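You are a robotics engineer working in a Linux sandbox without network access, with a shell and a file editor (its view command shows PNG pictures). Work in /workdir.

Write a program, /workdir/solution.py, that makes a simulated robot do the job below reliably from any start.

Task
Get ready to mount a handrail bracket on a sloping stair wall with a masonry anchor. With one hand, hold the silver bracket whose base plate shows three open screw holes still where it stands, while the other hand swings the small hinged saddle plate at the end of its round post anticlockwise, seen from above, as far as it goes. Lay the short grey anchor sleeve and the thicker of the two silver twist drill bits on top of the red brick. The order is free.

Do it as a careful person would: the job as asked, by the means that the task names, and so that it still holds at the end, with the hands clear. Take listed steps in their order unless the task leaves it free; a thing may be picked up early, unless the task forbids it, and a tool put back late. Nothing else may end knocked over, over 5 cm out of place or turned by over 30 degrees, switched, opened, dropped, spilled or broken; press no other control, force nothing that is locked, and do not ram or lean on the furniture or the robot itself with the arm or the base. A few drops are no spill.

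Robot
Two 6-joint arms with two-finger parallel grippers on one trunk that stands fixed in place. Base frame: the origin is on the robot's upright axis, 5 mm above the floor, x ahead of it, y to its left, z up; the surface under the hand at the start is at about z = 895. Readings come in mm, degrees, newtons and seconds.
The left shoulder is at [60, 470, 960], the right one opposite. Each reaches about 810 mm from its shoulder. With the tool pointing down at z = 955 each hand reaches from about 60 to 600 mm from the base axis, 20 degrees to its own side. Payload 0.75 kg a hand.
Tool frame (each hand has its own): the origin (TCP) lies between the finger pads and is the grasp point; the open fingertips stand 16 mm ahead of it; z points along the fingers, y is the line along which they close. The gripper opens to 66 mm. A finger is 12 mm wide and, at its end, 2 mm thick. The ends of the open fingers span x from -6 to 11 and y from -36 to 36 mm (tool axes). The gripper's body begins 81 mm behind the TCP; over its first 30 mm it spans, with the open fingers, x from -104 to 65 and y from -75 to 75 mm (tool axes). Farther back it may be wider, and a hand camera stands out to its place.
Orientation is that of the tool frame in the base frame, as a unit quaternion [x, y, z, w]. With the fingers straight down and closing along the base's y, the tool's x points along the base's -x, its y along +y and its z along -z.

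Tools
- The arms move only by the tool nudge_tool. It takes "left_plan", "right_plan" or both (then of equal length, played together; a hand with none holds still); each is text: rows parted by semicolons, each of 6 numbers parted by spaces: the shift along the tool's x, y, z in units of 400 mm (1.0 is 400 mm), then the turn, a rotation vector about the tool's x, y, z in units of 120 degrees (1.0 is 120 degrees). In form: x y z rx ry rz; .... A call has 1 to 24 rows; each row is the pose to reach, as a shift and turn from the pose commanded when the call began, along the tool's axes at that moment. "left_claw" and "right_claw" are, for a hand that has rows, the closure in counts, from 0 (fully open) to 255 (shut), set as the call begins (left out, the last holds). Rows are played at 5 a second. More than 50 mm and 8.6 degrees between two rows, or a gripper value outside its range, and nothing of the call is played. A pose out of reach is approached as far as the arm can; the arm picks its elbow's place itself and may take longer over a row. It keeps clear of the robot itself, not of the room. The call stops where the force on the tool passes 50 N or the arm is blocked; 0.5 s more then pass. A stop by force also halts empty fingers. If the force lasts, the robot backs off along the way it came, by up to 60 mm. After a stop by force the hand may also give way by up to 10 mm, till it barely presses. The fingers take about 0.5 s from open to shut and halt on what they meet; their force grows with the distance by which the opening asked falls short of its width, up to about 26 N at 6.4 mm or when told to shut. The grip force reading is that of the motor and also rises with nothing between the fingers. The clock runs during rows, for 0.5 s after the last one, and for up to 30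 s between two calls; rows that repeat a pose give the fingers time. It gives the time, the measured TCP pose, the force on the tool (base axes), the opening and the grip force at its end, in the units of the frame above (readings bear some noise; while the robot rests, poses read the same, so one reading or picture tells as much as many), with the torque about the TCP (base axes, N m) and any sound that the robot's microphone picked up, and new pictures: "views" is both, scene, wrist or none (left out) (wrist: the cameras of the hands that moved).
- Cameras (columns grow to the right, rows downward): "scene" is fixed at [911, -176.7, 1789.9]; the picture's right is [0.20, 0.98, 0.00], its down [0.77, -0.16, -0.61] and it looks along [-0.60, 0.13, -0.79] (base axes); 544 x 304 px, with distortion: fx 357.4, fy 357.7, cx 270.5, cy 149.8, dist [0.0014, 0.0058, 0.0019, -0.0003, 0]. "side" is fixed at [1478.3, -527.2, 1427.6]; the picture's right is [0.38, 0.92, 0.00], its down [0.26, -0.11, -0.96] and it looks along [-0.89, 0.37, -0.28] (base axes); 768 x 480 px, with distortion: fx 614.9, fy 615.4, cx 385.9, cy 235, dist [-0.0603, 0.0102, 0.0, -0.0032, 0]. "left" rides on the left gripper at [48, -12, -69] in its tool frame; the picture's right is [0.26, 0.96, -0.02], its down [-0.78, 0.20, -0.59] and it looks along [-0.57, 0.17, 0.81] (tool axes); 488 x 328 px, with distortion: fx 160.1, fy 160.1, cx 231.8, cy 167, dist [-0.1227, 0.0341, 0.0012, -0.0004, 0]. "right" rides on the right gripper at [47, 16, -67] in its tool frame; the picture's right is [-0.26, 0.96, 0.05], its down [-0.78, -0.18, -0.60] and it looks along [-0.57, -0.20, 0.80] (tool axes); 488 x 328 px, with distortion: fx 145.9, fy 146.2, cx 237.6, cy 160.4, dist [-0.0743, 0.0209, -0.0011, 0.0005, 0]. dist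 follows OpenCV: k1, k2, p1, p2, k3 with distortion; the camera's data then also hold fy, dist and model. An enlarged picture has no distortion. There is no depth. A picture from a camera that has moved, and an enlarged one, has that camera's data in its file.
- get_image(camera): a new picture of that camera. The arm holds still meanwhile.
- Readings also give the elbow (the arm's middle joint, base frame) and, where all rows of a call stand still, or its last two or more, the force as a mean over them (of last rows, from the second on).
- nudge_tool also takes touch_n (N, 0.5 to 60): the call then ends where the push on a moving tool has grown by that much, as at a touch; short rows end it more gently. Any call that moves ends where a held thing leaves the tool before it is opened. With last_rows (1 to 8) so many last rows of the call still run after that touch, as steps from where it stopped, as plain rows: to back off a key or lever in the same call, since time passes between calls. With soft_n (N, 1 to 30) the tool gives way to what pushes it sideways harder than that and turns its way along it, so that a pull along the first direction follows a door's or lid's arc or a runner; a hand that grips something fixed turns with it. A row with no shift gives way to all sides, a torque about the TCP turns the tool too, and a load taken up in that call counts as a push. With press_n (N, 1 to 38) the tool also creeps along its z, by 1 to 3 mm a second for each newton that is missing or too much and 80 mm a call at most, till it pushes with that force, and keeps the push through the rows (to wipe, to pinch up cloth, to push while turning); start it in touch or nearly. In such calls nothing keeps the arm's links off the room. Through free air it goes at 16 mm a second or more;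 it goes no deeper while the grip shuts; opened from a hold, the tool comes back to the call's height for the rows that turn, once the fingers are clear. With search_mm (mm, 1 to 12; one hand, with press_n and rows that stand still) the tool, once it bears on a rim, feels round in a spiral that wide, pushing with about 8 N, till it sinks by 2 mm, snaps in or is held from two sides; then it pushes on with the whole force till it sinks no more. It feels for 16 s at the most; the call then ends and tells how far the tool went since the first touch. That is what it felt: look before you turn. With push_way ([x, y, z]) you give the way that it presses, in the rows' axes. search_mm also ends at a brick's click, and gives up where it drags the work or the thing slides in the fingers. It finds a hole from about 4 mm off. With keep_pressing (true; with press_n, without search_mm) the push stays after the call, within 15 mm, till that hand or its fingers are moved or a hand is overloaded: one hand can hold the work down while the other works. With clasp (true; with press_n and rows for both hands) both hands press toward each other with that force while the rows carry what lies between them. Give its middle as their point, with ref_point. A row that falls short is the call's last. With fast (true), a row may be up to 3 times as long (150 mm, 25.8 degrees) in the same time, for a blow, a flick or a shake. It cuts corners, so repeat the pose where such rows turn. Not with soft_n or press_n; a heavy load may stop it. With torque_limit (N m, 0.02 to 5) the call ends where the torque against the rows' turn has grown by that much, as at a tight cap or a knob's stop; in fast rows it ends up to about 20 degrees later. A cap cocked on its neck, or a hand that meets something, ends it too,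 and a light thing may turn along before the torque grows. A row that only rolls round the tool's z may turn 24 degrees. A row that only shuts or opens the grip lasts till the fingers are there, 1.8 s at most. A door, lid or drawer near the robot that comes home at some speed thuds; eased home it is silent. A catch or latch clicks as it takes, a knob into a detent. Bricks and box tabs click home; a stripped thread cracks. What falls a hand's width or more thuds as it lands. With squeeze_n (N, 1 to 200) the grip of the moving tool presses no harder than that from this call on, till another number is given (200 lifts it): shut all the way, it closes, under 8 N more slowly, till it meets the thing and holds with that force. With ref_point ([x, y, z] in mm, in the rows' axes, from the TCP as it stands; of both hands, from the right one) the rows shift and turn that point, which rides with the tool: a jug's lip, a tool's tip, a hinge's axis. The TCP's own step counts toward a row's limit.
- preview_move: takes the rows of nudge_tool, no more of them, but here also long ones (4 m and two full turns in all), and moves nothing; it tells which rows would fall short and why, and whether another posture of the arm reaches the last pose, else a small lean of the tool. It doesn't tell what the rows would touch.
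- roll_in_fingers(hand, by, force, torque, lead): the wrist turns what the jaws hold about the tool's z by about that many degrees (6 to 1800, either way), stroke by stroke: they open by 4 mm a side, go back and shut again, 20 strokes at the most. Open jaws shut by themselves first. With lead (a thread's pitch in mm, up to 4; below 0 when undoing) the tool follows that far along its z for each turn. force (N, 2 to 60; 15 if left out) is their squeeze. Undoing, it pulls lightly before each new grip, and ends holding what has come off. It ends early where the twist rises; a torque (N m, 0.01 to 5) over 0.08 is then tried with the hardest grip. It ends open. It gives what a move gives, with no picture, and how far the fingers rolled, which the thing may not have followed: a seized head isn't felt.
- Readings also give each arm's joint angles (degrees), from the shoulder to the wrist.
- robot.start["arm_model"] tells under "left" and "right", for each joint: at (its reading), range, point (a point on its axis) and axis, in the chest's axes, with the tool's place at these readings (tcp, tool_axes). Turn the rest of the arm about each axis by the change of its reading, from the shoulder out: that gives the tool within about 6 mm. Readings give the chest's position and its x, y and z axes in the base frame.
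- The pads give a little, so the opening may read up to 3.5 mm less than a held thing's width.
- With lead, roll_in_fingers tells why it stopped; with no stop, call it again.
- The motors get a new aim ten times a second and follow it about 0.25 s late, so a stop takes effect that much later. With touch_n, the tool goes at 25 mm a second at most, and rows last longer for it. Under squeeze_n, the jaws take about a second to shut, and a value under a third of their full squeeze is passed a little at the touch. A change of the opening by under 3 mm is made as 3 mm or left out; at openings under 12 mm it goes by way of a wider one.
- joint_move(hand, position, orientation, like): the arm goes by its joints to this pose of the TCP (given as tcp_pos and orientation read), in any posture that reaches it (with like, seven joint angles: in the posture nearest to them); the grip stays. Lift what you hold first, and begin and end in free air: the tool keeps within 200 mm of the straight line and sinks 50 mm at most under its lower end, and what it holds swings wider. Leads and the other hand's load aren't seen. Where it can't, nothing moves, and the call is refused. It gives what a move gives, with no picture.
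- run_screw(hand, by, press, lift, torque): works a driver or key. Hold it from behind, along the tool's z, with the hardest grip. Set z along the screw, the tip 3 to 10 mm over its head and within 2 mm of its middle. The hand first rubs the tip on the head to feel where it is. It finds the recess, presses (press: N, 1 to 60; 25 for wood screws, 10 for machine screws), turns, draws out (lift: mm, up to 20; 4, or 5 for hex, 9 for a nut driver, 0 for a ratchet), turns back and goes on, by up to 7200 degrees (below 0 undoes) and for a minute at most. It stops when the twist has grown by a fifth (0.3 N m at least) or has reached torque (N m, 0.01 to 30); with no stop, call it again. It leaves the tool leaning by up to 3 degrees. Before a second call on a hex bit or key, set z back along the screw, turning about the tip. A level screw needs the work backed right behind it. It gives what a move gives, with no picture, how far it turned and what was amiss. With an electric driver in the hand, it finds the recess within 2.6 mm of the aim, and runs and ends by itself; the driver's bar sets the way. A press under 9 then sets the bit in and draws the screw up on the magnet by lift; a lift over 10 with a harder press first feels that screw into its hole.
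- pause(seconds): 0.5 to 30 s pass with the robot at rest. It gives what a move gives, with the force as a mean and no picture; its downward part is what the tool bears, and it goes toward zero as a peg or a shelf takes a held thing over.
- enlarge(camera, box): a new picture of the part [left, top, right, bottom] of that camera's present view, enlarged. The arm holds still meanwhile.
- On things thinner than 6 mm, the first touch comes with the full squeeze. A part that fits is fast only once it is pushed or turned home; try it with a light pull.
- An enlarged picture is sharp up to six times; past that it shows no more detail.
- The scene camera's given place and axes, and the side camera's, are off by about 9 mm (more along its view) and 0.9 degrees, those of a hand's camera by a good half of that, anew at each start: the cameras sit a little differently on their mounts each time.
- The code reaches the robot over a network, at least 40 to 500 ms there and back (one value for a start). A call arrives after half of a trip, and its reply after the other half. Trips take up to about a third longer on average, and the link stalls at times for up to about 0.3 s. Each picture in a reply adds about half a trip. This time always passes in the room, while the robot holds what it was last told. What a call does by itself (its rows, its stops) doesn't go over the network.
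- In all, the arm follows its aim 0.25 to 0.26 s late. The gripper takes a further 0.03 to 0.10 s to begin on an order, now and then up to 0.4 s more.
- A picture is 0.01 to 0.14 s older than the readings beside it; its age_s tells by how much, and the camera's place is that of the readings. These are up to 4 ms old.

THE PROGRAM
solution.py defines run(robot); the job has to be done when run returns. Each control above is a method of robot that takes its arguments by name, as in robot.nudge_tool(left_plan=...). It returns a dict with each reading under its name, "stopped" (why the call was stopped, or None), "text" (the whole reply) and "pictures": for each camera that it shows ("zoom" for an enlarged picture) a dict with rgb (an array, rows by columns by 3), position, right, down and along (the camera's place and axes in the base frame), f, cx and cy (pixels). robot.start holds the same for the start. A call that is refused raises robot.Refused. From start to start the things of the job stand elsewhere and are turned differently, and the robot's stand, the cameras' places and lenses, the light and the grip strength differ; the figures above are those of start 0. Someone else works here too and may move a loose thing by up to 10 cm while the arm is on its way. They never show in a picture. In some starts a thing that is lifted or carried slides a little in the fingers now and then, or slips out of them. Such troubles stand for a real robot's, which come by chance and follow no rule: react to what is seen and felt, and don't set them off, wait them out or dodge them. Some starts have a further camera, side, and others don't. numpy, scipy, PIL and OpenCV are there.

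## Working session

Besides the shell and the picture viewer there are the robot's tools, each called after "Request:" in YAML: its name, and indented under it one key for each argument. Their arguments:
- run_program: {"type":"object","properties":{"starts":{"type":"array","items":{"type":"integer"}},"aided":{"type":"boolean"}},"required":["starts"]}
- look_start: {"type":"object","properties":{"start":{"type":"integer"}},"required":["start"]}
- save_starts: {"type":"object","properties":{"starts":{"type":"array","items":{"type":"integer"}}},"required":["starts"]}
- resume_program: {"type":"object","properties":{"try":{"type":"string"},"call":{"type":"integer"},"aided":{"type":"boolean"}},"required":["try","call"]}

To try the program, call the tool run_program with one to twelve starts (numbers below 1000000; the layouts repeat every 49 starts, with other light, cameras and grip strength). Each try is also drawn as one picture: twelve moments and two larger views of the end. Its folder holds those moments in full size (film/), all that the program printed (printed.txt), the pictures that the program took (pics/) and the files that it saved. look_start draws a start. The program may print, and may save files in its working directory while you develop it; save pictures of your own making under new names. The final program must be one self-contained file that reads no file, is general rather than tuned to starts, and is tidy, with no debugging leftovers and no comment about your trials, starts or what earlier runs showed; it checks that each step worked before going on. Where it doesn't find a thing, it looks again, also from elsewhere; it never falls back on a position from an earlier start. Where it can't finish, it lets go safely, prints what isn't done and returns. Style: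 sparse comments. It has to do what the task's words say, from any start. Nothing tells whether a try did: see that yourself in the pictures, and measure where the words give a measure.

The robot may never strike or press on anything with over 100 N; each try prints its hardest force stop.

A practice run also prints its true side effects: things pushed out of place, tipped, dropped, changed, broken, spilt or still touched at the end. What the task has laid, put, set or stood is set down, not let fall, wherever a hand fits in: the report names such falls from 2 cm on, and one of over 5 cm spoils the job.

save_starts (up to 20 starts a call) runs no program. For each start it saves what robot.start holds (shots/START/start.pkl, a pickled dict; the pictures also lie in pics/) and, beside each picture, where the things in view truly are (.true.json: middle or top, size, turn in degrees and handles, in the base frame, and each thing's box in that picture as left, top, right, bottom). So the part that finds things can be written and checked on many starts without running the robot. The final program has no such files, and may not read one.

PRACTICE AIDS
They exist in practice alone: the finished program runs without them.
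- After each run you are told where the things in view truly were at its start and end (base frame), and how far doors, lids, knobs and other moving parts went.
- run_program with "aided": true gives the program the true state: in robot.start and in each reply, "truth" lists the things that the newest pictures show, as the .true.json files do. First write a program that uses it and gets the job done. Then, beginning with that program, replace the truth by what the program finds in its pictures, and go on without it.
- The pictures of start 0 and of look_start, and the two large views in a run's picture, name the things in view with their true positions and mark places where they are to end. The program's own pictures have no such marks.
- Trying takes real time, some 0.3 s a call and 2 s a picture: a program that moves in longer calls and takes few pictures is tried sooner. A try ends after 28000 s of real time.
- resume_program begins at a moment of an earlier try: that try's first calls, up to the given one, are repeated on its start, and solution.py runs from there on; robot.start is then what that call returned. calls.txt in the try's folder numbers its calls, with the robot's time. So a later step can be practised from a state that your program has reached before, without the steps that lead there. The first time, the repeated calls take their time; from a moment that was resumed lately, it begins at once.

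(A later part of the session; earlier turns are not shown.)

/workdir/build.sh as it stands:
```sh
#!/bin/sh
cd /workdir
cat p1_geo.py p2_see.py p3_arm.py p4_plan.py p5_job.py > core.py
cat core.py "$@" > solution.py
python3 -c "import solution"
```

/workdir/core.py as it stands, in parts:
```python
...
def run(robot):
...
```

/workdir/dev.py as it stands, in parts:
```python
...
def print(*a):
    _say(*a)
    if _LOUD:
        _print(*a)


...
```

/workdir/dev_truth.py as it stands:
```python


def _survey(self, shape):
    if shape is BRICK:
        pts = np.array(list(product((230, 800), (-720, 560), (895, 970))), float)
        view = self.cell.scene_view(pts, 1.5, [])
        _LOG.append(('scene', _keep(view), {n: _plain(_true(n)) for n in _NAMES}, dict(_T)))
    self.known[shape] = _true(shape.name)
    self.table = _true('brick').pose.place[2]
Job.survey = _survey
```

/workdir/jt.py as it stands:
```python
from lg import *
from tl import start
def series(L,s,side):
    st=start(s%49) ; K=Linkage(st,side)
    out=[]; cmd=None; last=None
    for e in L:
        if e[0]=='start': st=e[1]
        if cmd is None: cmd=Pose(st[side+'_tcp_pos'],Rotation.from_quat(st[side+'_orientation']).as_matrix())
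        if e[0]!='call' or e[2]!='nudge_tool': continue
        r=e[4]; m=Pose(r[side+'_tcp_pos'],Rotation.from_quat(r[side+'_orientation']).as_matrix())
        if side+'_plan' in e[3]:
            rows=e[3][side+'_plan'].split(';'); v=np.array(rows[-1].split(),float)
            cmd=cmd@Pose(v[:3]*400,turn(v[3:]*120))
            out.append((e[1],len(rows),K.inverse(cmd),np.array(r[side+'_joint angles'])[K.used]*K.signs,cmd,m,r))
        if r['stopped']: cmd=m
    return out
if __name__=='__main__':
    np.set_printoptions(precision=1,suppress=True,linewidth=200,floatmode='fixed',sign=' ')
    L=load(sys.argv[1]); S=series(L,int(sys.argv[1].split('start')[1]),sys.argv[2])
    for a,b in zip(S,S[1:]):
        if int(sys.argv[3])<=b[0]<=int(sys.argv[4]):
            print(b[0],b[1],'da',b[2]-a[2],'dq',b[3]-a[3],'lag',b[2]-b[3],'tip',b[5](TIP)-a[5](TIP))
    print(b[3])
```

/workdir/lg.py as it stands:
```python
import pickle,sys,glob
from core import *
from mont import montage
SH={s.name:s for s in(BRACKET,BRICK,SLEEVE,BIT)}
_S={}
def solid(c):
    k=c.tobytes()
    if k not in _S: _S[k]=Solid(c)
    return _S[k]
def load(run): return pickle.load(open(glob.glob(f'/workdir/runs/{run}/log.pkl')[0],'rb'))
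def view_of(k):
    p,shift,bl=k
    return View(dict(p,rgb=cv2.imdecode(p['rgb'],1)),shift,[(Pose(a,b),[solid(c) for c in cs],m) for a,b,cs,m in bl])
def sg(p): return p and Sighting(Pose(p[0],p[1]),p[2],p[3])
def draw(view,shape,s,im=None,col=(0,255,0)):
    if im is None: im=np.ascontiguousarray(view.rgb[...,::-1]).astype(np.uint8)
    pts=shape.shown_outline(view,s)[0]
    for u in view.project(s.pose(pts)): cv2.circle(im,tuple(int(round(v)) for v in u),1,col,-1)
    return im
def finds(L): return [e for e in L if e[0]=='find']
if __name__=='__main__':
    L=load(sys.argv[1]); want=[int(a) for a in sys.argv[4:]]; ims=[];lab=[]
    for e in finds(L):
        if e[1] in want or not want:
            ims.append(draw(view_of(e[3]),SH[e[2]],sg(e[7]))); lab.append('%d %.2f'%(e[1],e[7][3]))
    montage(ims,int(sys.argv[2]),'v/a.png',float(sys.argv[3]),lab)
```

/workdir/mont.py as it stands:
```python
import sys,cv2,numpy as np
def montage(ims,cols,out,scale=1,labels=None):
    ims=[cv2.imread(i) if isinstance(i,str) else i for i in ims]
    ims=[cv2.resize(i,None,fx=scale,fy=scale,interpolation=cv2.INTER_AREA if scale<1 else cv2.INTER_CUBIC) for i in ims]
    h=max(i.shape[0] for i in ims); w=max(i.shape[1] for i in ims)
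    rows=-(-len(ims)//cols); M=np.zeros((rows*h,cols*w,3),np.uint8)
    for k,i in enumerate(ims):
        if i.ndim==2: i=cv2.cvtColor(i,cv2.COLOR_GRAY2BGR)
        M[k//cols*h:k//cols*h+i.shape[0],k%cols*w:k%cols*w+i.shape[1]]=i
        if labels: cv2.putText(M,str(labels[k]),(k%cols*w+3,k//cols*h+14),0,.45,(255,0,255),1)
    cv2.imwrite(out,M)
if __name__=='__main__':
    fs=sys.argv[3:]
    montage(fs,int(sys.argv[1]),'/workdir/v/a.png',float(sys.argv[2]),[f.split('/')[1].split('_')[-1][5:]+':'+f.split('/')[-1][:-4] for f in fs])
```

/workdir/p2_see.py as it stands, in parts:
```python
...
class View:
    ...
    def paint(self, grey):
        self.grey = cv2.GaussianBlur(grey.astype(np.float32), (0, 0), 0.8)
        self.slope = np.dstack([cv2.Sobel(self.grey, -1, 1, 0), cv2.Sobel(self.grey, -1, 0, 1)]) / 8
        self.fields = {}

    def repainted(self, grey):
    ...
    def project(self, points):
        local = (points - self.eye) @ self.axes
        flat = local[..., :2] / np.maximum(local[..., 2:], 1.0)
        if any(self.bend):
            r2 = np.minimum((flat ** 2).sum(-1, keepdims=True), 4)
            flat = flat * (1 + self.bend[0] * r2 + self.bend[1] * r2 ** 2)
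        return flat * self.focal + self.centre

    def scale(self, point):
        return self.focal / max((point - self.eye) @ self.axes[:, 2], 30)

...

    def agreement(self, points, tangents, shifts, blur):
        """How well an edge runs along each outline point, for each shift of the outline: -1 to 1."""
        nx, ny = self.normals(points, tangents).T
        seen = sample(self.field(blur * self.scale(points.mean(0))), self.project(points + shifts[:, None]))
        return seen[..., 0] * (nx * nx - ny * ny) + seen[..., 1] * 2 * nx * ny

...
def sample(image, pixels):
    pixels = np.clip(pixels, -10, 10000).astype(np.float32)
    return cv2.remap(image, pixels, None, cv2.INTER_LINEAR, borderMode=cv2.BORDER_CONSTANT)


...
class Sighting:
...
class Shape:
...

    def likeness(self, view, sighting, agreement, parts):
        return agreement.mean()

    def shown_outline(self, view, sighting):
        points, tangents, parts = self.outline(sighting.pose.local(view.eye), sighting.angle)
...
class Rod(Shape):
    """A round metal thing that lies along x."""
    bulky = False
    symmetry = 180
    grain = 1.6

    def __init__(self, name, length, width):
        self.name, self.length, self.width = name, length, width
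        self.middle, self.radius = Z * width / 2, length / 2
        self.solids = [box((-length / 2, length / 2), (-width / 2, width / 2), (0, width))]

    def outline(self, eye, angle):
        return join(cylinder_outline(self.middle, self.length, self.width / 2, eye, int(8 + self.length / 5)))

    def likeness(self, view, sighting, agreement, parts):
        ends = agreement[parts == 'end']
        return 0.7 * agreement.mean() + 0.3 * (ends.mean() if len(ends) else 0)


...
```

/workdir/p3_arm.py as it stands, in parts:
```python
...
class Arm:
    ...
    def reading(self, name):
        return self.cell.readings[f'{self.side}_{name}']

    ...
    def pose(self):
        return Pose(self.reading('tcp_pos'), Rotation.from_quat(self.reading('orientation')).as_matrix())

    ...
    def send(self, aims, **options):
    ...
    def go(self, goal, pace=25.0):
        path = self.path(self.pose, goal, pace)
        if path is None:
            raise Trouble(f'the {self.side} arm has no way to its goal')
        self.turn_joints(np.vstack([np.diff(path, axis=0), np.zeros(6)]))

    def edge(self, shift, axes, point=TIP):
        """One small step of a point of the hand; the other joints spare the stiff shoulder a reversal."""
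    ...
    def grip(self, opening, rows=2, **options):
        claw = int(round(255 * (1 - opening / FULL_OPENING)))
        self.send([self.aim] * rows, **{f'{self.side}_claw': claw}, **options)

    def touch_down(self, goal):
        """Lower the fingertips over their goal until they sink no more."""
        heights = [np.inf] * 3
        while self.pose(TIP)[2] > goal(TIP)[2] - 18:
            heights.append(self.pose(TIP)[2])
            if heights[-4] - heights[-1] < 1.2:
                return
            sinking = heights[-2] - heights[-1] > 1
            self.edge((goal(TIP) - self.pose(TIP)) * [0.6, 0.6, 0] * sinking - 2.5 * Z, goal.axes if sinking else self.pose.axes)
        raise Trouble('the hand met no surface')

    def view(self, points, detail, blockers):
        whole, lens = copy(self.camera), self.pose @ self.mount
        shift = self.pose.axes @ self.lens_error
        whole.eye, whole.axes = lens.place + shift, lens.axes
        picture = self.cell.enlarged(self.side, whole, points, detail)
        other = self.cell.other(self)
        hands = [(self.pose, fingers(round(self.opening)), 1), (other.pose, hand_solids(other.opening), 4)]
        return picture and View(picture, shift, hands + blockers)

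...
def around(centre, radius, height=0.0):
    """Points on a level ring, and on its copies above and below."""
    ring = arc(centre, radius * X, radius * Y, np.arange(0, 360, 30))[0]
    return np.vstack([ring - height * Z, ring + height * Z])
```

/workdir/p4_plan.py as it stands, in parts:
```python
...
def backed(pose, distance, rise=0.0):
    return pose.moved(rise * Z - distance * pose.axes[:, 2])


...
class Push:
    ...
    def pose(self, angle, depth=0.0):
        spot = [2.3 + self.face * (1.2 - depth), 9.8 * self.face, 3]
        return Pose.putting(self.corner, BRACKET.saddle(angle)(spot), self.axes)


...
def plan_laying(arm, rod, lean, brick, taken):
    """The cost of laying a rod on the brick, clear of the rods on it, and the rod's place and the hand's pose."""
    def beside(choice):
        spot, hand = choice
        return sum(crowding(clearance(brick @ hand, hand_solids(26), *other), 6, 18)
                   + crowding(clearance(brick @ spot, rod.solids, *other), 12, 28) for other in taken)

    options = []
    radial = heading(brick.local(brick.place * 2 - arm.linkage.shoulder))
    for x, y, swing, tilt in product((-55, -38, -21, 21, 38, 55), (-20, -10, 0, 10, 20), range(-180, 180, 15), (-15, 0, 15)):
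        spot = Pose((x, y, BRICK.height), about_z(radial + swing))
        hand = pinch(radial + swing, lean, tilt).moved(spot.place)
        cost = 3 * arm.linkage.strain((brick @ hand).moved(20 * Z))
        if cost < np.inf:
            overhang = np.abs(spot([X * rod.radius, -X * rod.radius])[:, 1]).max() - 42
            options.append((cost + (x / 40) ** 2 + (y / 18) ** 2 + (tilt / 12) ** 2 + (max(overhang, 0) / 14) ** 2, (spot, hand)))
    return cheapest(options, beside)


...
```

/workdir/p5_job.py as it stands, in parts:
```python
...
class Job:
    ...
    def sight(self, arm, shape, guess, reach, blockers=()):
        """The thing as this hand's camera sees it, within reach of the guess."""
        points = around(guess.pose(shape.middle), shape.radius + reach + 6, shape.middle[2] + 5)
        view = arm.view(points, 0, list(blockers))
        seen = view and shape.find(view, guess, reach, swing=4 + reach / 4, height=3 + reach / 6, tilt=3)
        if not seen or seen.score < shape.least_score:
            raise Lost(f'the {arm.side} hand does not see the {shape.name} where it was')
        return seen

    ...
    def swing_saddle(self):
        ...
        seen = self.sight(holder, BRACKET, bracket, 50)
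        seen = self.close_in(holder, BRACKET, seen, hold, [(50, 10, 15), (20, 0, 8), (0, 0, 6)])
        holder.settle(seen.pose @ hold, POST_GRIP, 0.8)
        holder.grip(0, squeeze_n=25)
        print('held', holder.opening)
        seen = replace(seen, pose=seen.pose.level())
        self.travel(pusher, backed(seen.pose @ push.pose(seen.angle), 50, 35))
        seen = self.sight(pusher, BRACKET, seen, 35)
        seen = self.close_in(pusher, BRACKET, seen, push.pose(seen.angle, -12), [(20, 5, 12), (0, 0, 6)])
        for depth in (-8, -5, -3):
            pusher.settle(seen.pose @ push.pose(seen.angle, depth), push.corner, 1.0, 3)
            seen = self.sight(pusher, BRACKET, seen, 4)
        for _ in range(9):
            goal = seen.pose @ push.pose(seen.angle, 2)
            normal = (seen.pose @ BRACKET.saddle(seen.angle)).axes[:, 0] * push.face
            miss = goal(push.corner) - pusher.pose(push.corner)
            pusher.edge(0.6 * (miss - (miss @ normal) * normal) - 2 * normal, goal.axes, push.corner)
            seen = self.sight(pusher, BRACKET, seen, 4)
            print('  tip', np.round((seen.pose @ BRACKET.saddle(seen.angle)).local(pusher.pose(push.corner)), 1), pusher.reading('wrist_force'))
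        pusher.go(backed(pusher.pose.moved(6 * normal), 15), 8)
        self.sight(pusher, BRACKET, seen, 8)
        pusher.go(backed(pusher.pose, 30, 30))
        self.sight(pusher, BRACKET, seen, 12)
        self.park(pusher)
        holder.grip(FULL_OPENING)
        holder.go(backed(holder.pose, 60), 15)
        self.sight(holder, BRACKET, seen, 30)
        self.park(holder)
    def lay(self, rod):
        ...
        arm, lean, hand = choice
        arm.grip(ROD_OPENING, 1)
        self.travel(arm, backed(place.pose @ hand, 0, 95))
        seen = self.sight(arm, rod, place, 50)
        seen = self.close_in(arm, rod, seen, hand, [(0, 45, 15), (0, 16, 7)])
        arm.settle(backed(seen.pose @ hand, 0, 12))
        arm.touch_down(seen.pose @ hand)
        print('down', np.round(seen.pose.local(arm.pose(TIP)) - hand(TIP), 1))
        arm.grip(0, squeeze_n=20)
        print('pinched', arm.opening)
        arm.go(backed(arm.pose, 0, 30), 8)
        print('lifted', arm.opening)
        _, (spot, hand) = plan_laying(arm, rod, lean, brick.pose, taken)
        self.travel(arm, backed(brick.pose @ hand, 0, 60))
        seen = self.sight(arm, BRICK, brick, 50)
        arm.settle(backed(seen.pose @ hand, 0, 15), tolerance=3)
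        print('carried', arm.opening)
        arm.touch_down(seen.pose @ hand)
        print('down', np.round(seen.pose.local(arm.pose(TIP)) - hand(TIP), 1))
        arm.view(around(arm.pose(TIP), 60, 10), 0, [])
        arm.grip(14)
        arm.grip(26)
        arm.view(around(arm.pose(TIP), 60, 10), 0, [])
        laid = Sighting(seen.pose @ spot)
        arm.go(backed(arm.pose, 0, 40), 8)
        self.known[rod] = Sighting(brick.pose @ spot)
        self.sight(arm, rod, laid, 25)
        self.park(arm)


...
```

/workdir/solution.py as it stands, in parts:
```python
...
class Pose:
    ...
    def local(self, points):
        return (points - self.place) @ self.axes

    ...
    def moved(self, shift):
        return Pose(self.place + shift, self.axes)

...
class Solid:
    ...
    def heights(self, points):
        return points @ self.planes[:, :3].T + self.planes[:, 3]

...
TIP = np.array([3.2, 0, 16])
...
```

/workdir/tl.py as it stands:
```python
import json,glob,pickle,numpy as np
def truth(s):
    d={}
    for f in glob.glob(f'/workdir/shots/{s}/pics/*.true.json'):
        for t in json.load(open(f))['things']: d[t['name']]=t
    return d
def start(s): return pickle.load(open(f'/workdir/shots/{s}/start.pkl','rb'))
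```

View /workdir/v/a.png

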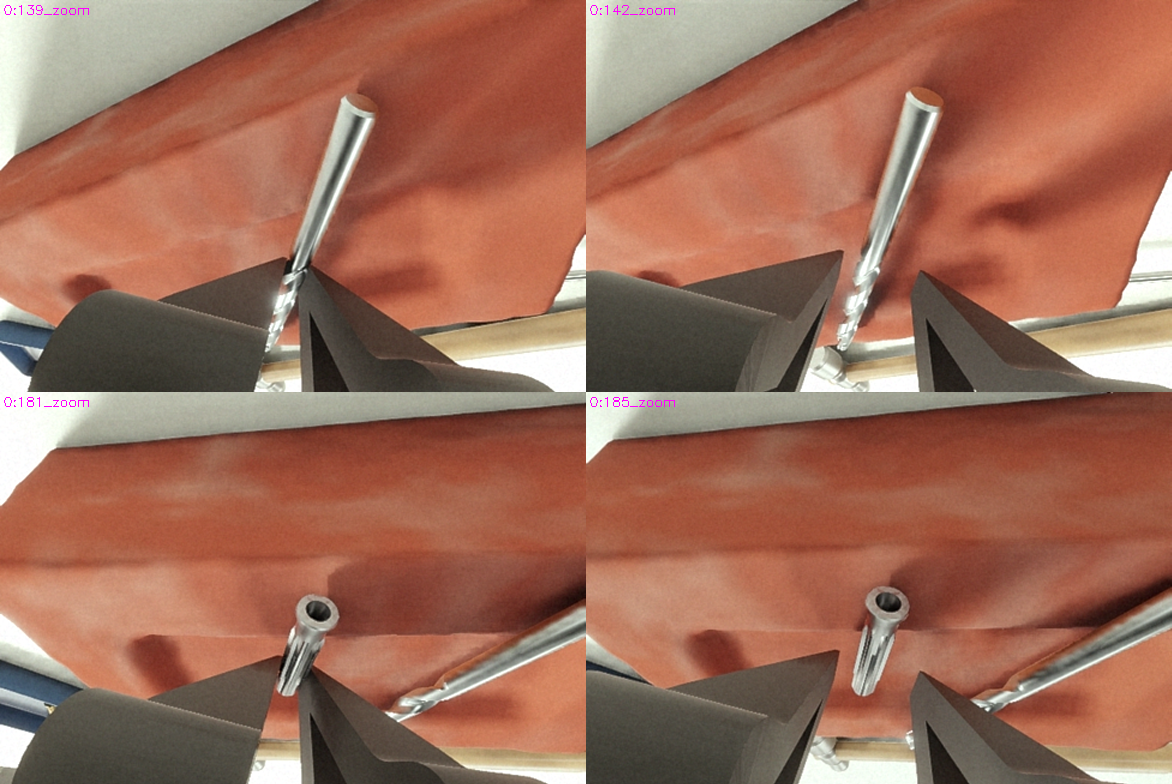

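```bash
cd /workdir
python3 - <<'EOF'
import re
s=open('p2_see.py').read()
s=s.replace('''    def agreement(self, points, tangents, shifts, blur):''','''    def texture(self, points, width):
        """How much the brightness changes within about this width round each point: 0 to 1."""
        pixels = width * self.scale(points.reshape(-1, 3).mean(0))
        step = round(2 * np.log2(pixels))
        if step not in self.textures:
            change = cv2.GaussianBlur(np.linalg.norm(self.slope, axis=-1), (0, 0), 0.09 * 2 ** (step / 2))
            change = np.maximum(change - 1.3 * np.median(change), 0) * pixels
            self.textures[step] = change / (change + 40)
        return sample(self.textures[step], self.project(points))

    def agreement(self, points, tangents, shifts, blur):''')
s=s.replace("        self.fields = {}\n","        self.fields, self.textures = {}, {}\n")
s=s.replace('''    def likeness(self, view, sighting, agreement, parts):
        ends = agreement[parts == 'end']
        return 0.7 * agreement.mean() + 0.3 * (ends.mean() if len(ends) else 0)
''','''    def sheen(self, view, pose, shifts):
        """Metal shows streaks of light where a shadow of the same outline is plain."""
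        axis = pose(self.middle + np.outer(np.linspace(-0.85, 0.85, 10), self.radius * X))
        return view.texture(axis + shifts[:, None], self.width).mean(1)

    def rough_scores(self, view, sighting, shifts):
        return super().rough_scores(view, sighting, shifts) + 0.7 * self.sheen(view, sighting.pose, shifts)

    def likeness(self, view, sighting, agreement, parts):
        ends = agreement[parts == 'end']
        sheen = self.sheen(view, sighting.pose, np.zeros((1, 3)))[0]
        return (0.7 * agreement.mean() + 0.3 * (ends.mean() if len(ends) else 0)) * min(1, sheen / 0.6)
''')
s=s.replace("    bulky = False\n","    bulky = False\n    least_score = 0.3\n")
open('p2_see.py','w').write(s)

s=open('p3_arm.py').read()
s=s.replace('''        heights = [np.inf] * 3
        while self.pose(TIP)[2] > goal(TIP)[2] - 18:
            heights.append(self.pose(TIP)[2])
            if heights[-4] - heights[-1] < 1.2:
                return
''','''        heights, aims = [np.inf] * 3, []
        while self.pose(TIP)[2] > goal(TIP)[2] - 18:
            heights.append(self.pose(TIP)[2])
            aims.append(self.aim)
            if heights[-4] - heights[-1] < 1.2:
                return self.send([aims[-4]])
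''')
s=s.replace('''    def view(self, points, detail, blockers):''','''    def ease_off(self):
        """Raise the fingertips until they just leave what they rest on."""
        height = self.pose(TIP)[2]
        for _ in range(8):
            if self.pose(TIP)[2] > height + 1.2:
                return
            self.edge(1.5 * Z, self.pose.axes)

    def view(self, points, detail, blockers):''')
open('p3_arm.py','w').write(s)

s=open('p4_plan.py').read()
s=s.replace("spot = [2.3 + self.face * (1.2 - depth), 9.8 * self.face, 3]","spot = [3.5 + self.face * (3 - depth), 8.3 * self.face, 3]")
open('p4_plan.py','w').write(s)

s=open('p5_job.py').read()
s=s.replace("for _ in range(9):","for _ in range(13):")
s=s.replace("for depth in (-8, -5, -3):","for depth in (-6, -3):")
s=s.replace("push.pose(seen.angle, -12)","push.pose(seen.angle, -10)")
s=s.replace("pusher.reading('wrist_force'))","holder.pose.place)")
s=s.replace("pusher.go(backed(pusher.pose.moved(6 * normal), 15), 8)","pusher.go(backed(pusher.pose.moved(4 * normal), 15, 5), 8)")
s=s.replace("height=3 + reach / 6, tilt=3)","height=3 + reach / 6 if shape.bulky else 1, tilt=3 if shape.bulky else 1)")
s=s.replace("""        arm.view(around(arm.pose(TIP), 60, 10), 0, [])
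        arm.grip(14)
        arm.grip(26)
        arm.view(around(arm.pose(TIP), 60, 10), 0, [])
""","""        arm.ease_off()
        print('eased', np.round(seen.pose.local(arm.pose(TIP)) - hand(TIP), 1))
        arm.grip(14)
        arm.grip(26)
""")
s=s.replace("""        arm.grip(0, squeeze_n=20)
""","""        self.sight(arm, rod, Sighting(seen.pose.moved((arm.pose(TIP) - (seen.pose @ hand)(TIP)) * Z)), 14)
        arm.grip(0, squeeze_n=20)
""")
open('p5_job.py','w').write(s)
EOF
./build.sh dev.py dev_truth.py && sed -i 's/range(-180, 180, 15), (-15, 0, 15))/range(-180, 180, 15), (-25, 25))/' solution.py
```

```text
(no output)
```

Request:
run_program:
  starts: [1,24,5]
  aided: true

```text
start 1: the program ran to its end; ended at 163 s after 127 calls; force stops 0; side effects: none; picture: runs/008_start1/film.png
truly, at the start (base frame, mm): bare handrail bracket middle [362.0, 46.0, 929.0], turned -144.0 degrees; bracket saddle middle [401.0, -8.0, 958.0], turned to -0.0 degrees (shut -40.0, open 40.0); lead anchor middle [461.0, 152.0, 896.0], turned -115.0 degrees; brick middle [612.0, 119.0, 924.0], turned 87.0 degrees; thick masonry bit middle [490.0, 127.0, 896.0], turned -31.0 degrees; pointed pan-head screw middle [454.0, 198.0, 896.0], turned 27.0 degrees; machine screw middle [533.0, -54.0, 896.0], turned 66.0 degrees; machine screw middle [540.0, -30.0, 896.0], turned 84.0 degrees; concrete screw middle [535.0, -157.0, 896.0], turned -70.0 degrees; concrete screw middle [536.0, -166.0, 896.0], turned -65.0 degrees; concrete screw middle [536.0, -175.0, 896.0], turned -61.0 degrees; thin masonry bit middle [541.0, -277.0, 894.0], turned -62.0 degrees; bracket cover plate middle [646.0, -146.0, 895.0], turned 8.0 degrees
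truly, at the end (base frame, mm): bare handrail bracket middle [361.0, 45.0, 929.0], turned -143.0 degrees; bracket saddle middle [401.0, -8.0, 958.0], turned to 0.0 degrees (shut -40.0, open 40.0); lead anchor middle [593.0, 82.0, 962.0], turned -166.0 degrees; brick middle [611.0, 119.0, 924.0], turned 86.0 degrees; thick masonry bit middle [616.0, 118.0, 961.0], turned -169.0 degrees; drill speed slider middle [451.0, -486.0, 1135.0], slid to 0.0 (shut 0.0, open 12.0); hammer drill middle [458.0, -488.0, 1032.0], turned 80.0 degrees; drill direction switch middle [473.0, -490.0, 1072.0], slid to -0.0 (shut -5.0, open 5.0); drill trigger middle [491.0, -494.0, 1054.0], slid to -0.0 (shut 0.0, open 8.0); drill mode collar middle [515.0, -498.0, 1102.0], turned to 45.0 degrees (shut 0.0, open 90.0); drill chuck middle [547.0, -504.0, 1102.0], turned to 0.0 degrees (shut 0.0, open 150.0); pointed pan-head screw middle [455.0, 198.0, 896.0], turned 27.0 degrees; battery pack middle [480.0, -492.0, 917.0], turned 80.0 degrees; thin masonry bit middle [541.0, -277.0, 894.0], turned -62.0 degrees; blow-out pump middle [352.0, 600.0, 913.0], turned -176.0 degrees
truly, parts that move: bracket saddle turns from -40 (shut) to 40 (open) degrees: -0 at the start, -0 to -0 on the way, 0 at the end; drill speed slider slides from 0 (shut) to 12 (open) mm: 0 at the start, 0 to 0 on the way, 0 at the end; drill direction switch slides from -5 (shut) to 5 (open) mm: -0 at the start, -0 to -0 on the way, -0 at the end; drill trigger slides from 0 (shut) to 8 (open) mm: -0 at the start, -0 to -0 on the way, -0 at the end; drill mode collar turns from 0 (shut) to 90 (open) degrees: 45 at the start, 45 to 45 on the way, 45 at the end; drill chuck turns from 0 (shut) to 150 (open) degrees: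 0 at the start, 0 to 0 on the way, 0 at the end

start 24: the program crashed; ended at 4 s after 3 calls; force stops 0; side effects: none; picture: runs/008_start24/film.png
truly, at the start (base frame, mm): bare handrail bracket middle [367.0, 56.0, 930.0], turned -117.0 degrees; bracket saddle middle [426.0, 26.0, 959.0], turned to -0.0 degrees (shut -40.0, open 40.0); lead anchor middle [480.0, 177.0, 898.0], turned -113.0 degrees; brick middle [615.0, 165.0, 926.0], turned -84.0 degrees; thick masonry bit middle [510.0, 152.0, 897.0], turned -29.0 degrees; pointed pan-head screw middle [472.0, 222.0, 897.0], turned 29.0 degrees; machine screw middle [560.0, -26.0, 897.0], turned 68.0 degrees; machine screw middle [566.0, -2.0, 897.0], turned 86.0 degrees; concrete screw middle [566.0, -129.0, 898.0], turned -67.0 degrees; concrete screw middle [568.0, -138.0, 898.0], turned -63.0 degrees; concrete screw middle [567.0, -147.0, 898.0], turned -59.0 degrees; thin masonry bit middle [577.0, -249.0, 896.0], turned -59.0 degrees; drill chuck middle [561.0, -380.0, 1103.0], turned to 0.0 degrees (shut 0.0, open 150.0); drill mode collar middle [546.0, -410.0, 1103.0], turned to 45.0 degrees (shut 0.0, open 90.0); bracket cover plate middle [676.0, -115.0, 897.0], turned 10.0 degrees
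truly, at the end (base frame, mm): bare handrail bracket middle [367.0, 56.0, 930.0], turned -117.0 degrees; bracket saddle middle [426.0, 26.0, 959.0], turned to -0.0 degrees (shut -40.0, open 40.0); lead anchor middle [480.0, 177.0, 898.0], turned -113.0 degrees; brick middle [615.0, 165.0, 926.0], turned -84.0 degrees; thick masonry bit middle [510.0, 152.0, 897.0], turned -29.0 degrees; machine screw middle [560.0, -26.0, 897.0], turned 68.0 degrees; machine screw middle [566.0, -2.0, 897.0], turned 86.0 degrees; concrete screw middle [566.0, -129.0, 898.0], turned -67.0 degrees; concrete screw middle [568.0, -138.0, 898.0], turned -63.0 degrees; concrete screw middle [567.0, -147.0, 898.0], turned -59.0 degrees; pointed pan-head screw middle [472.0, 222.0, 897.0], turned 29.0 degrees; thin masonry bit middle [577.0, -249.0, 896.0], turned -59.0 degrees; drill chuck middle [561.0, -380.0, 1103.0], turned to 0.0 degrees (shut 0.0, open 150.0); drill mode collar middle [546.0, -410.0, 1103.0], turned to 45.0 degrees (shut 0.0, open 90.0); bracket cover plate middle [676.0, -115.0, 897.0], turned 10.0 degrees
truly, parts that move: bracket saddle turns from -40 (shut) to 40 (open) degrees: -0 at the start, -0 to -0 on the way, -0 at the end; drill chuck turns from 0 (shut) to 150 (open) degrees: 0 at the start, 0 to 0 on the way, 0 at the end; drill mode collar turns from 0 (shut) to 90 (open) degrees: 45 at the start, 45 to 45 on the way, 45 at the end
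Traceback (most recent call last):
  File "solution.py", line 1135, in run
    _run(_SPY)
    ~~~~^^^^^^
  File "solution.py", line 1038, in run
    job.park(arm)
    ~~~~~~~~^^^^^
  File "solution.py", line 951, in park
    self.travel(arm, Pose.putting(TIP, place, attitude(heading(way) + 180, 0)))
    ~~~~~~~~~~~^^^^^^^^^^^^^^^^^^^^^^^^^^^^^^^^^^^^^^^^^^^^^^^^^^^^^^^^^^^^^^^^
  File "solution.py", line 945, in travel
    raise Trouble(f'the {arm.side} arm finds no way')
<run_path>.Trouble: the right arm finds no way

start 5: the program ran to its end; ended at 176 s after 171 calls; force stops 0; side effects: none; picture: runs/008_start5/film.png
truly, at the start (base frame, mm): bare handrail bracket middle [336.0, 14.0, 939.0], turned 141.0 degrees; bracket saddle middle [294.0, -37.0, 968.0], turned to -0.0 degrees (shut -40.0, open 40.0); lead anchor middle [438.0, 175.0, 907.0], turned -111.0 degrees; brick middle [583.0, 189.0, 935.0], turned -76.0 degrees; thick masonry bit middle [468.0, 152.0, 906.0], turned -27.0 degrees; pointed pan-head screw middle [429.0, 220.0, 907.0], turned 30.0 degrees; machine screw middle [522.0, -26.0, 906.0], turned 69.0 degrees; concrete screw middle [530.0, -128.0, 907.0], turned -66.0 degrees; concrete screw middle [532.0, -137.0, 907.0], turned -62.0 degrees; concrete screw middle [532.0, -147.0, 907.0], turned -58.0 degrees; machine screw middle [528.0, -2.0, 906.0], turned 88.0 degrees; thin masonry bit middle [543.0, -248.0, 905.0], turned -58.0 degrees; drill chuck middle [541.0, -386.0, 1112.0], turned to 0.0 degrees (shut 0.0, open 150.0); drill mode collar middle [524.0, -415.0, 1112.0], turned to 45.0 degrees (shut 0.0, open 90.0); bracket cover plate middle [640.0, -112.0, 906.0], turned 11.0 degrees; drill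 trigger middle [512.0, -435.0, 1065.0], slid to -0.0 (shut 0.0, open 8.0)
truly, at the end (base frame, mm): bare handrail bracket middle [338.0, 16.0, 939.0], turned 139.0 degrees; bracket saddle middle [298.0, -35.0, 968.0], turned to 40.0 degrees (shut -40.0, open 40.0); lead anchor middle [611.0, 142.0, 972.0], turned -137.0 degrees; brick middle [596.0, 193.0, 935.0], turned -80.0 degrees; thick masonry bit middle [593.0, 211.0, 971.0], turned -31.0 degrees; drill speed slider middle [491.0, -471.0, 1146.0], slid to 0.0 (shut 0.0, open 12.0); drill mode collar middle [524.0, -415.0, 1112.0], turned to 45.0 degrees (shut 0.0, open 90.0); drill chuck middle [541.0, -386.0, 1112.0], turned to 0.0 degrees (shut 0.0, open 150.0); hammer drill middle [495.0, -464.0, 1043.0], turned 149.0 degrees; drill trigger middle [512.0, -435.0, 1065.0], slid to -0.0 (shut 0.0, open 8.0); pointed pan-head screw middle [429.0, 221.0, 907.0], turned 31.0 degrees; battery pack middle [506.0, -445.0, 927.0], turned 149.0 degrees; pack release button middle [536.0, -394.0, 922.0], turned to -0.0 degrees (shut 0.0, open 12.0); thin masonry bit middle [543.0, -248.0, 905.0], turned -58.0 degrees; blow-out pump middle [303.0, 616.0, 923.0], turned -173.0 degrees
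truly, parts that move: bracket saddle turns from -40 (shut) to 40 (open) degrees: -0 at the start, -0 to 40 on the way, 40 at the end; drill chuck turns from 0 (shut) to 150 (open) degrees: 0 at the start, 0 to 0 on the way, 0 at the end; drill mode collar turns from 0 (shut) to 90 (open) degrees: 45 at the start, 45 to 45 on the way, 45 at the end; drill trigger slides from 0 (shut) to 8 (open) mm: -0 at the start, -0 to -0 on the way, -0 at the end; drill speed slider slides from 0 (shut) to 12 (open) mm: 0 at the start, 0 to 0 on the way, 0 at the end; drill direction switch slides from -5 (shut) to 5 (open) mm: -0 at the start, -0 to -0 on the way, -0 at the end; pack release button turns from 0 (shut) to 12 (open) degrees: -0 at the start, -0 to -0 on the way, -0 at the end
```

```bash
cd /workdir && cat runs/008_start1/dev.txt; echo; cat runs/008_start5/dev.txt | paste -sd' ' | sed 's/ \([ 0-9][0-9][0-9] [a-z ]\{7\} s\)/\n\1/g'; python3 -c "
from tl import *
s=start(24); print(s['right_tcp_pos'],s['right_joint angles'], s['arm_model']['right']['range'])"
```

```text
 17 bracket s0.83 d[ 1 -3  2] y-2 a2/-0 0.3s
 19 bracket s0.75 d[ 0 -2  2] y-3 a2/-0 0.1s
 21 bracket s0.71 d[ 0 -2  1] y-3 a2/-0 0.0s
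 25 bracket s0.73 d[ 0 -2  1] y-2 a0/-0 0.0s
held 16.8
 32 bracket s0.31 d[ -5  -3 -16] y7 a-7/0 0.1s
the right hand does not see the bracket where it was
 44 ill bit s0.55 d[-1  1  0] y-7 a0/0 0.2s
 46 ill bit s0.52 d[-1 -2  0] y-4 a0/0 0.0s
 49 ill bit s0.50 d[-7 -9 -1] y-5 a0/0 0.1s
down [ 0.4 -0.4  3. ]
 64 ill bit s0.52 d[-2 -5  3] y-3 a0/0 0.0s
pinched 6.4
lifted 6.4
 71 brick   s0.84 d[ -1 -10  -8] y-3 a0/0 0.2s
carried 6.4
down [ 0.6 -0.4 10.6]
eased [ 0.1 -0.5 13.5]
 83 ill bit s0.52 d[ 7 -4 -7] y5 a0/0 0.1s
 88  sleeve s0.66 d[ 1 -1  0] y-3 a0/0 0.1s
 90  sleeve s0.45 d[ 1 -3  0] y-3 a0/0 0.0s
 92  sleeve s0.59 d[ 2 -3 -1] y-4 a0/0 0.0s
down [0.1 0.4 2. ]
102  sleeve s0.50 d[ 1 -2  1] y-1 a0/0 0.0s
pinched 7.8
lifted 7.8
108 brick   s0.98 d[ 4 -5 -5] y-3 a0/0 0.1s
carried 7.8
down [1.4 0.3 9.5]
eased [ 1.8  0.3 12.3]
125  sleeve s0.45 d[  5 -12  -7] y1 a0/0 0.0s

 19 bracket s0.76 d[ 2 -2 -8] y-1 a0/-0 0.3s
 21 bracket s0.81 d[ 1 -1 -8] y-1 a1/-0 0.1s
 24 bracket s0.81 d[ 0 -2 -6] y-2 a0/-0 0.0s
 28 bracket s0.79 d[ 0 -2 -6] y-1 a1/-0 0.0s held 15.1
 38 bracket s0.80 d[-5  4  3] y1 a-1/0 0.1s
 40 bracket s0.77 d[-3  3  5] y1 a1/0 0.1s
 44 bracket s0.74 d[-1  3  6] y0 a1/0 0.0s
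 47 bracket s0.73 d[-1  3  6] y1 a-6/0 0.0s
 49 bracket s0.72 d[-1  3  6] y0 a-6/0 0.0s
 51 bracket s0.70 d[-1  3  6] y1 a-6/0 0.0s   tip [8.5 7.8 2.5] [339.8  18.1 965.5]
 53 bracket s0.74 d[-1  3  6] y1 a0/0 0.0s   tip [7.9 7.6 1.1] [339.9  18.1 965.5]
 55 bracket s0.75 d[0 3 5] y0 a-0/0 0.0s   tip [6.8 8.3 3.6] [341.2  18.8 965.7]
 57 bracket s0.72 d[0 3 6] y1 a-0/0 0.0s   tip [6.3 7.6 3.1] [342.3  19.8 965.5]
 59 bracket s0.71 d[-1  3  5] y0 a-0/0 0.0s   tip [5.9 7.5 2.7] [344.   20.9 965.6]
 61 bracket s0.72 d[0 3 6] y0 a-1/0 0.0s   tip [5.8 7.5 3.1] [344.5  21.6 965.6]
 63 bracket s0.71 d[0 3 5] y0 a-1/0 0.0s   tip [5.4 7.4 2.5] [346.6  22.8 965.7]
 65 bracket s0.73 d[0 4 5] y0 a-0/1 0.0s   tip [6.1 7.7 2.9] [347.2  23.2 965.6]
 67 bracket s0.72 d[0 3 6] y1 a5/13 0.0s   tip [5.5 7.9 1.1] [347.4  23.3 965.6]
 69 bracket s0.68 d[0 3 6] y1 a21/28 0.0s   tip [5.5 9.5 2. ] [347.4  23.3 965.6]
 71 bracket s0.62 d[0 3 6] y0 a23/38 0.0s   tip [ 2.9 10.5  2.5] [347.2  23.3 965.6]
 73 bracket s0.61 d[0 3 5] y1 a24/40 0.0s   tip [ 2.6 11.8  2.5] [346.8  23.4 965.6]
 75 bracket s0.74 d[0 2 5] y1 a40/40 0.0s   tip [ 6.5 11.4  0.8] [346.7  23.9 965.6]
 77 bracket s0.78 d[1 6 3] y-0 a40/40 0.0s
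 79 bracket s0.77 d[-4  3  5] y1 a39/40 0.1s
 85 bracket s0.77 d[ 0 -2 -7] y-1 a40/40 0.1s
 91 ill bit s0.63 d[3 0 0] y-10 a0/0 0.2s
 93 ill bit s0.56 d[3 0 0] y-11 a0/0 0.0s
 97 ill bit s0.51 d[ 4 -2  0] y-14 a0/0 0.0s down [ 0.4 -0.4 -0. ]
109 ill bit s0.45 d[ 1 -1 -1] y-5 a0/0 0.0s pinched 6.5 lifted 6.5
113 brick   s0.99 d[ 5 -2 -8] y-0 a0/0 0.1s carried 6.5 down [ 0.2  0.7 11.2] eased [-0.5  0.2 13.6]
131 ill bit s0.50 d[ 1 -2 -7] y-2 a0/0 0.1s
137  sleeve s0.63 d[ 3 -2  0] y-3 a0/0 0.1s
139  sleeve s0.52 d[ 2 -4 -1] y-2 a0/0 0.0s
141  sleeve s0.68 d[ 3 -5 -2] y-2 a0/0 0.0s down [ 0.8 -0.4  3.8]
152  sleeve s0.65 d[ 1 -5  1] y-1 a0/0 0.0s pinched 7.9 lifted 7.9
158 brick   s0.97 d[ 6 -2 -1] y1 a0/0 0.1s carried 7.6 down [-0.5  0.  10.9] eased [-0.9 -0.3 12.5]
169  sleeve s0.67 d[10 -6 -5] y-2 a0/0 0.0s
[287.3, -43.7, 1116.9] [61.9, 37.0, 0.0, 22.4, 0.0, 121.5, 61.8] [[-175.0, 175.0], [-104.0, 70.0], [0.0, 0.0], [2.0, 178.0], [-175.0, 175.0], [-105.0, 126.0], [-175.0, 175.0]]
```

```bash
cd /workdir && python3 - <<'EOF'
from jt import *
np.set_printoptions(precision=1,suppress=True,linewidth=200,floatmode='fixed',sign=' ')
L=load('008_start5'); last=None
for e in L:
    if e[0]=='call' and e[2]=='nudge_tool':
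        r=e[4]; T={t['name']:t for t in r['truth']}
        if 48<=e[1]<=84 or 27<=e[1]<=30:
            b=T.get('bare handrail bracket',{})
            print(e[1],np.array(r['left_tcp_pos']),np.array(r['left_joint angles'])[[0,1,3,4,5,6]],np.array(r['left_wrist_force']),b.get('centre'),b.get('tilt'),b.get('yaw'))
        k=T.get('brick')
        if k and k['centre']!=last: print(e[1],'brick',k['centre'],[v for kk,v in e[3].items() if 'claw' in kk]); last=k['centre']
EOF
python3 jt.py 008_start5 left 114 130 | sed 's/da.*lag/lag/'
```

```text
2 brick [583.0, 189.0, 935.0] []
27 [ 338.1   17.4  962.9] [ 44.4  32.6  69.9  41.2  77.4  84.2] [-9.0  7.3  0.7] [336.0, 14.0, 939.0] 0 141.0
29 [ 339.1   16.7  965.3] [ 44.1  32.6  69.9  42.4  77.4  83.4] [ 1.7 -2.8  4.4] [336.0, 14.0, 939.0] 0 141.0
30 [ 339.5   17.3  964.9] [ 43.9  32.6  70.1  42.7  77.5  83.3] [ 0.9 -3.2  3.8] [336.0, 14.0, 939.0] 0 141.0
48 [ 339.7   18.1  965.5] [ 43.8  32.7  69.9  42.9  77.9  82.5] [-10.2   8.9   0.2] [337.0, 14.0, 939.0] 0 140.0
50 [ 339.8   18.1  965.5] [ 43.8  32.7  69.9  42.9  77.9  82.5] [-9.8  8.3  0.3] [337.0, 14.0, 939.0] 0 140.0
52 [ 339.9   18.1  965.5] [ 43.7  32.7  69.9  42.9  77.9  82.5] [-9.8  9.6  0.0] [337.0, 14.0, 939.0] 0 140.0
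54 [ 341.2   18.8  965.7] [ 43.6  32.7  69.9  42.9  77.9  82.5] [-9.3  9.2 -0.4] [338.0, 15.0, 939.0] 0 140.0
56 [ 342.3   19.8  965.5] [ 43.4  32.7  69.9  42.9  77.9  82.4] [-9.2 11.9  1.7] [339.0, 15.0, 939.0] 0 140.0
58 [ 344.0   20.9  965.6] [ 43.2  32.7  69.9  42.9  78.0  82.2] [-8.1 11.4  2.1] [341.0, 17.0, 939.0] 0 140.0
60 [ 344.5   21.6  965.6] [ 43.1  32.7  69.9  42.9  78.0  82.2] [-6.7 12.4  1.5] [342.0, 17.0, 939.0] 0 140.0
62 [ 346.6   22.8  965.7] [ 42.9  32.7  69.9  42.8  78.0  82.2] [-5.8 12.8  1.9] [344.0, 19.0, 939.0] 0 140.0
64 [ 347.2   23.2  965.6] [ 42.8  32.7  69.9  42.8  78.0  82.2] [-6.0 13.4  2.8] [344.0, 19.0, 939.0] 0 140.0
66 [ 347.4   23.3  965.6] [ 42.8  32.7  69.9  42.8  78.0  82.2] [-5.8 11.5  1.9] [344.0, 19.0, 939.0] 0 140.0
68 [ 347.4   23.3  965.6] [ 42.8  32.7  69.9  42.8  78.0  82.2] [-6.1 11.9  1.6] [344.0, 19.0, 939.0] 0 140.0
70 [ 347.2   23.3  965.6] [ 42.8  32.7  69.9  42.8  78.0  82.2] [-5.8 12.8  1.9] [344.0, 19.0, 939.0] 0 140.0
72 [ 346.8   23.4  965.6] [ 42.8  32.7  69.9  42.8  78.1  82.0] [-5.6 13.1  2.1] [344.0, 19.0, 939.0] 0 139.0
74 [ 346.7   23.9  965.6] [ 42.8  32.7  69.9  42.7  78.2  81.9] [-7.0 15.8  2.5] [344.0, 20.0, 939.0] 0 139.0
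76 [ 341.5   20.2  965.6] [ 43.5  32.8  69.8  42.7  78.2  82.7] [-8.0  9.5  1.7] [338.0, 16.0, 939.0] 0 139.0
78 [ 341.5   20.2  965.6] [ 43.5  32.8  69.8  42.7  78.2  82.7] [-9.1 10.7  0.7] [338.0, 16.0, 939.0] 0 139.0
80 [ 341.5   20.1  965.6] [ 43.5  32.8  69.8  42.7  78.2  82.7] [-8.6 10.3  0.9] [338.0, 16.0, 939.0] 0 139.0
81 [ 341.3   20.0  965.6] [ 43.5  32.8  69.8  42.7  78.2  82.7] [-8.3 10.0  0.6] [338.0, 16.0, 939.0] 0 139.0
82 [ 341.3   20.0  965.6] [ 43.6  32.8  69.8  42.7  78.2  82.7] [-8.6  9.8  0.5] [338.0, 16.0, 939.0] 0 139.0
83 [ 341.3   20.0  965.6] [ 43.6  32.7  69.8  42.6  78.2  82.6] [ 3.9 -4.3  0.9] [338.0, 16.0, 939.0] 0 139.0
84 [  363.5    46.6  1002.9] [ 39.4  31.6  64.9  42.4  86.0  84.0] [ 0.1 -1.3 -7.9] [338.0, 16.0, 939.0] 0 139.0
112 brick [597.0, 193.0, 935.0] []
167 brick [596.0, 193.0, 935.0] [155]
114 6 lag [ 0.0  0.4  0.2  0.4 -0.2  0.3] tip [ 18.1  -4.8 -37.4]
115 3 lag [ 0.0  0.1  0.3  0.5 -0.1  0.0] tip [ -0.5   3.1 -15.7]
116 1 lag [ 0.1 -0.0 -0.1  0.4 -0.1 -0.3] tip [ 0.9 -0.0  2.7]
117 1 lag [-0.0 -0.0  0.8  0.6 -0.8 -0.4] tip [ 0.3 -0.1 -0.3]
118 1 lag [-0.0  0.1  0.8  0.6 -0.6 -0.4] tip [ 0.7 -0.2 -1.1]
119 1 lag [-0.3  0.1  0.7  0.9 -0.3 -0.5] tip [ 0.1 -0.1 -2.4]
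120 1 lag [-0.3  0.3  0.8  0.7 -0.2 -0.4] tip [ 0.0 -0.1  0.0]
121 1 lag [-0.2  0.4  1.0  0.7 -0.4 -0.4] tip [ 0.1 -0.0  0.0]
122 1 lag [-0.2  0.7  0.9  0.7 -0.0 -0.4] tip [ 0.4 -0.2  0.0]
123 1 lag [-0.1  0.5  0.1  0.5  0.1 -0.3] tip [-1.4  0.6  0.4]
124 1 lag [-0.1  0.2 -0.1  0.5 -0.0 -0.3] tip [-0.3  0.1 -0.1]
125 1 lag [-0.1  0.2 -0.3  0.5  0.1 -0.3] tip [-0.2  0.0 -0.0]
126 1 lag [-0.1  0.2 -0.5  0.5  0.2 -0.3] tip [-0.3  0.5 -0.0]
127 1 lag [-0.1  0.2 -0.4  0.5  0.2 -0.3] tip [ 0.2 -0.1  2.5]
128 2 lag [-0.1  0.2 -0.4  0.7  0.2 -0.3] tip [-0.2 -0.5 -0.0]
129 2 lag [-0.1  0.1  0.1  0.7 -0.3 -0.3] tip [-0.2 -0.1  1.5]
130 6 lag [-0.1  0.2 -1.1  0.6  0.7 -0.5] tip [ 0.2 -0.1 35.3]
[-36.6 -15.8  74.8   0.4 119.7   0.2]
```

```bash
cd /workdir && python3 - <<'EOF'
from lg import *
ims=[];lab=[]
for run,want in(('008_start5',(91,97,109,141,71)),('008_start1',(32,49,64,90))):
  for e in finds(load(run)):
    if e[1] in want: ims.append(draw(view_of(e[3]),SH[e[2]],sg(e[7]))); lab.append(run[-1]+':%d'%e[1])
montage(ims,3,'v/a.png',1,lab)
EOF
```

```text
(no output)
```

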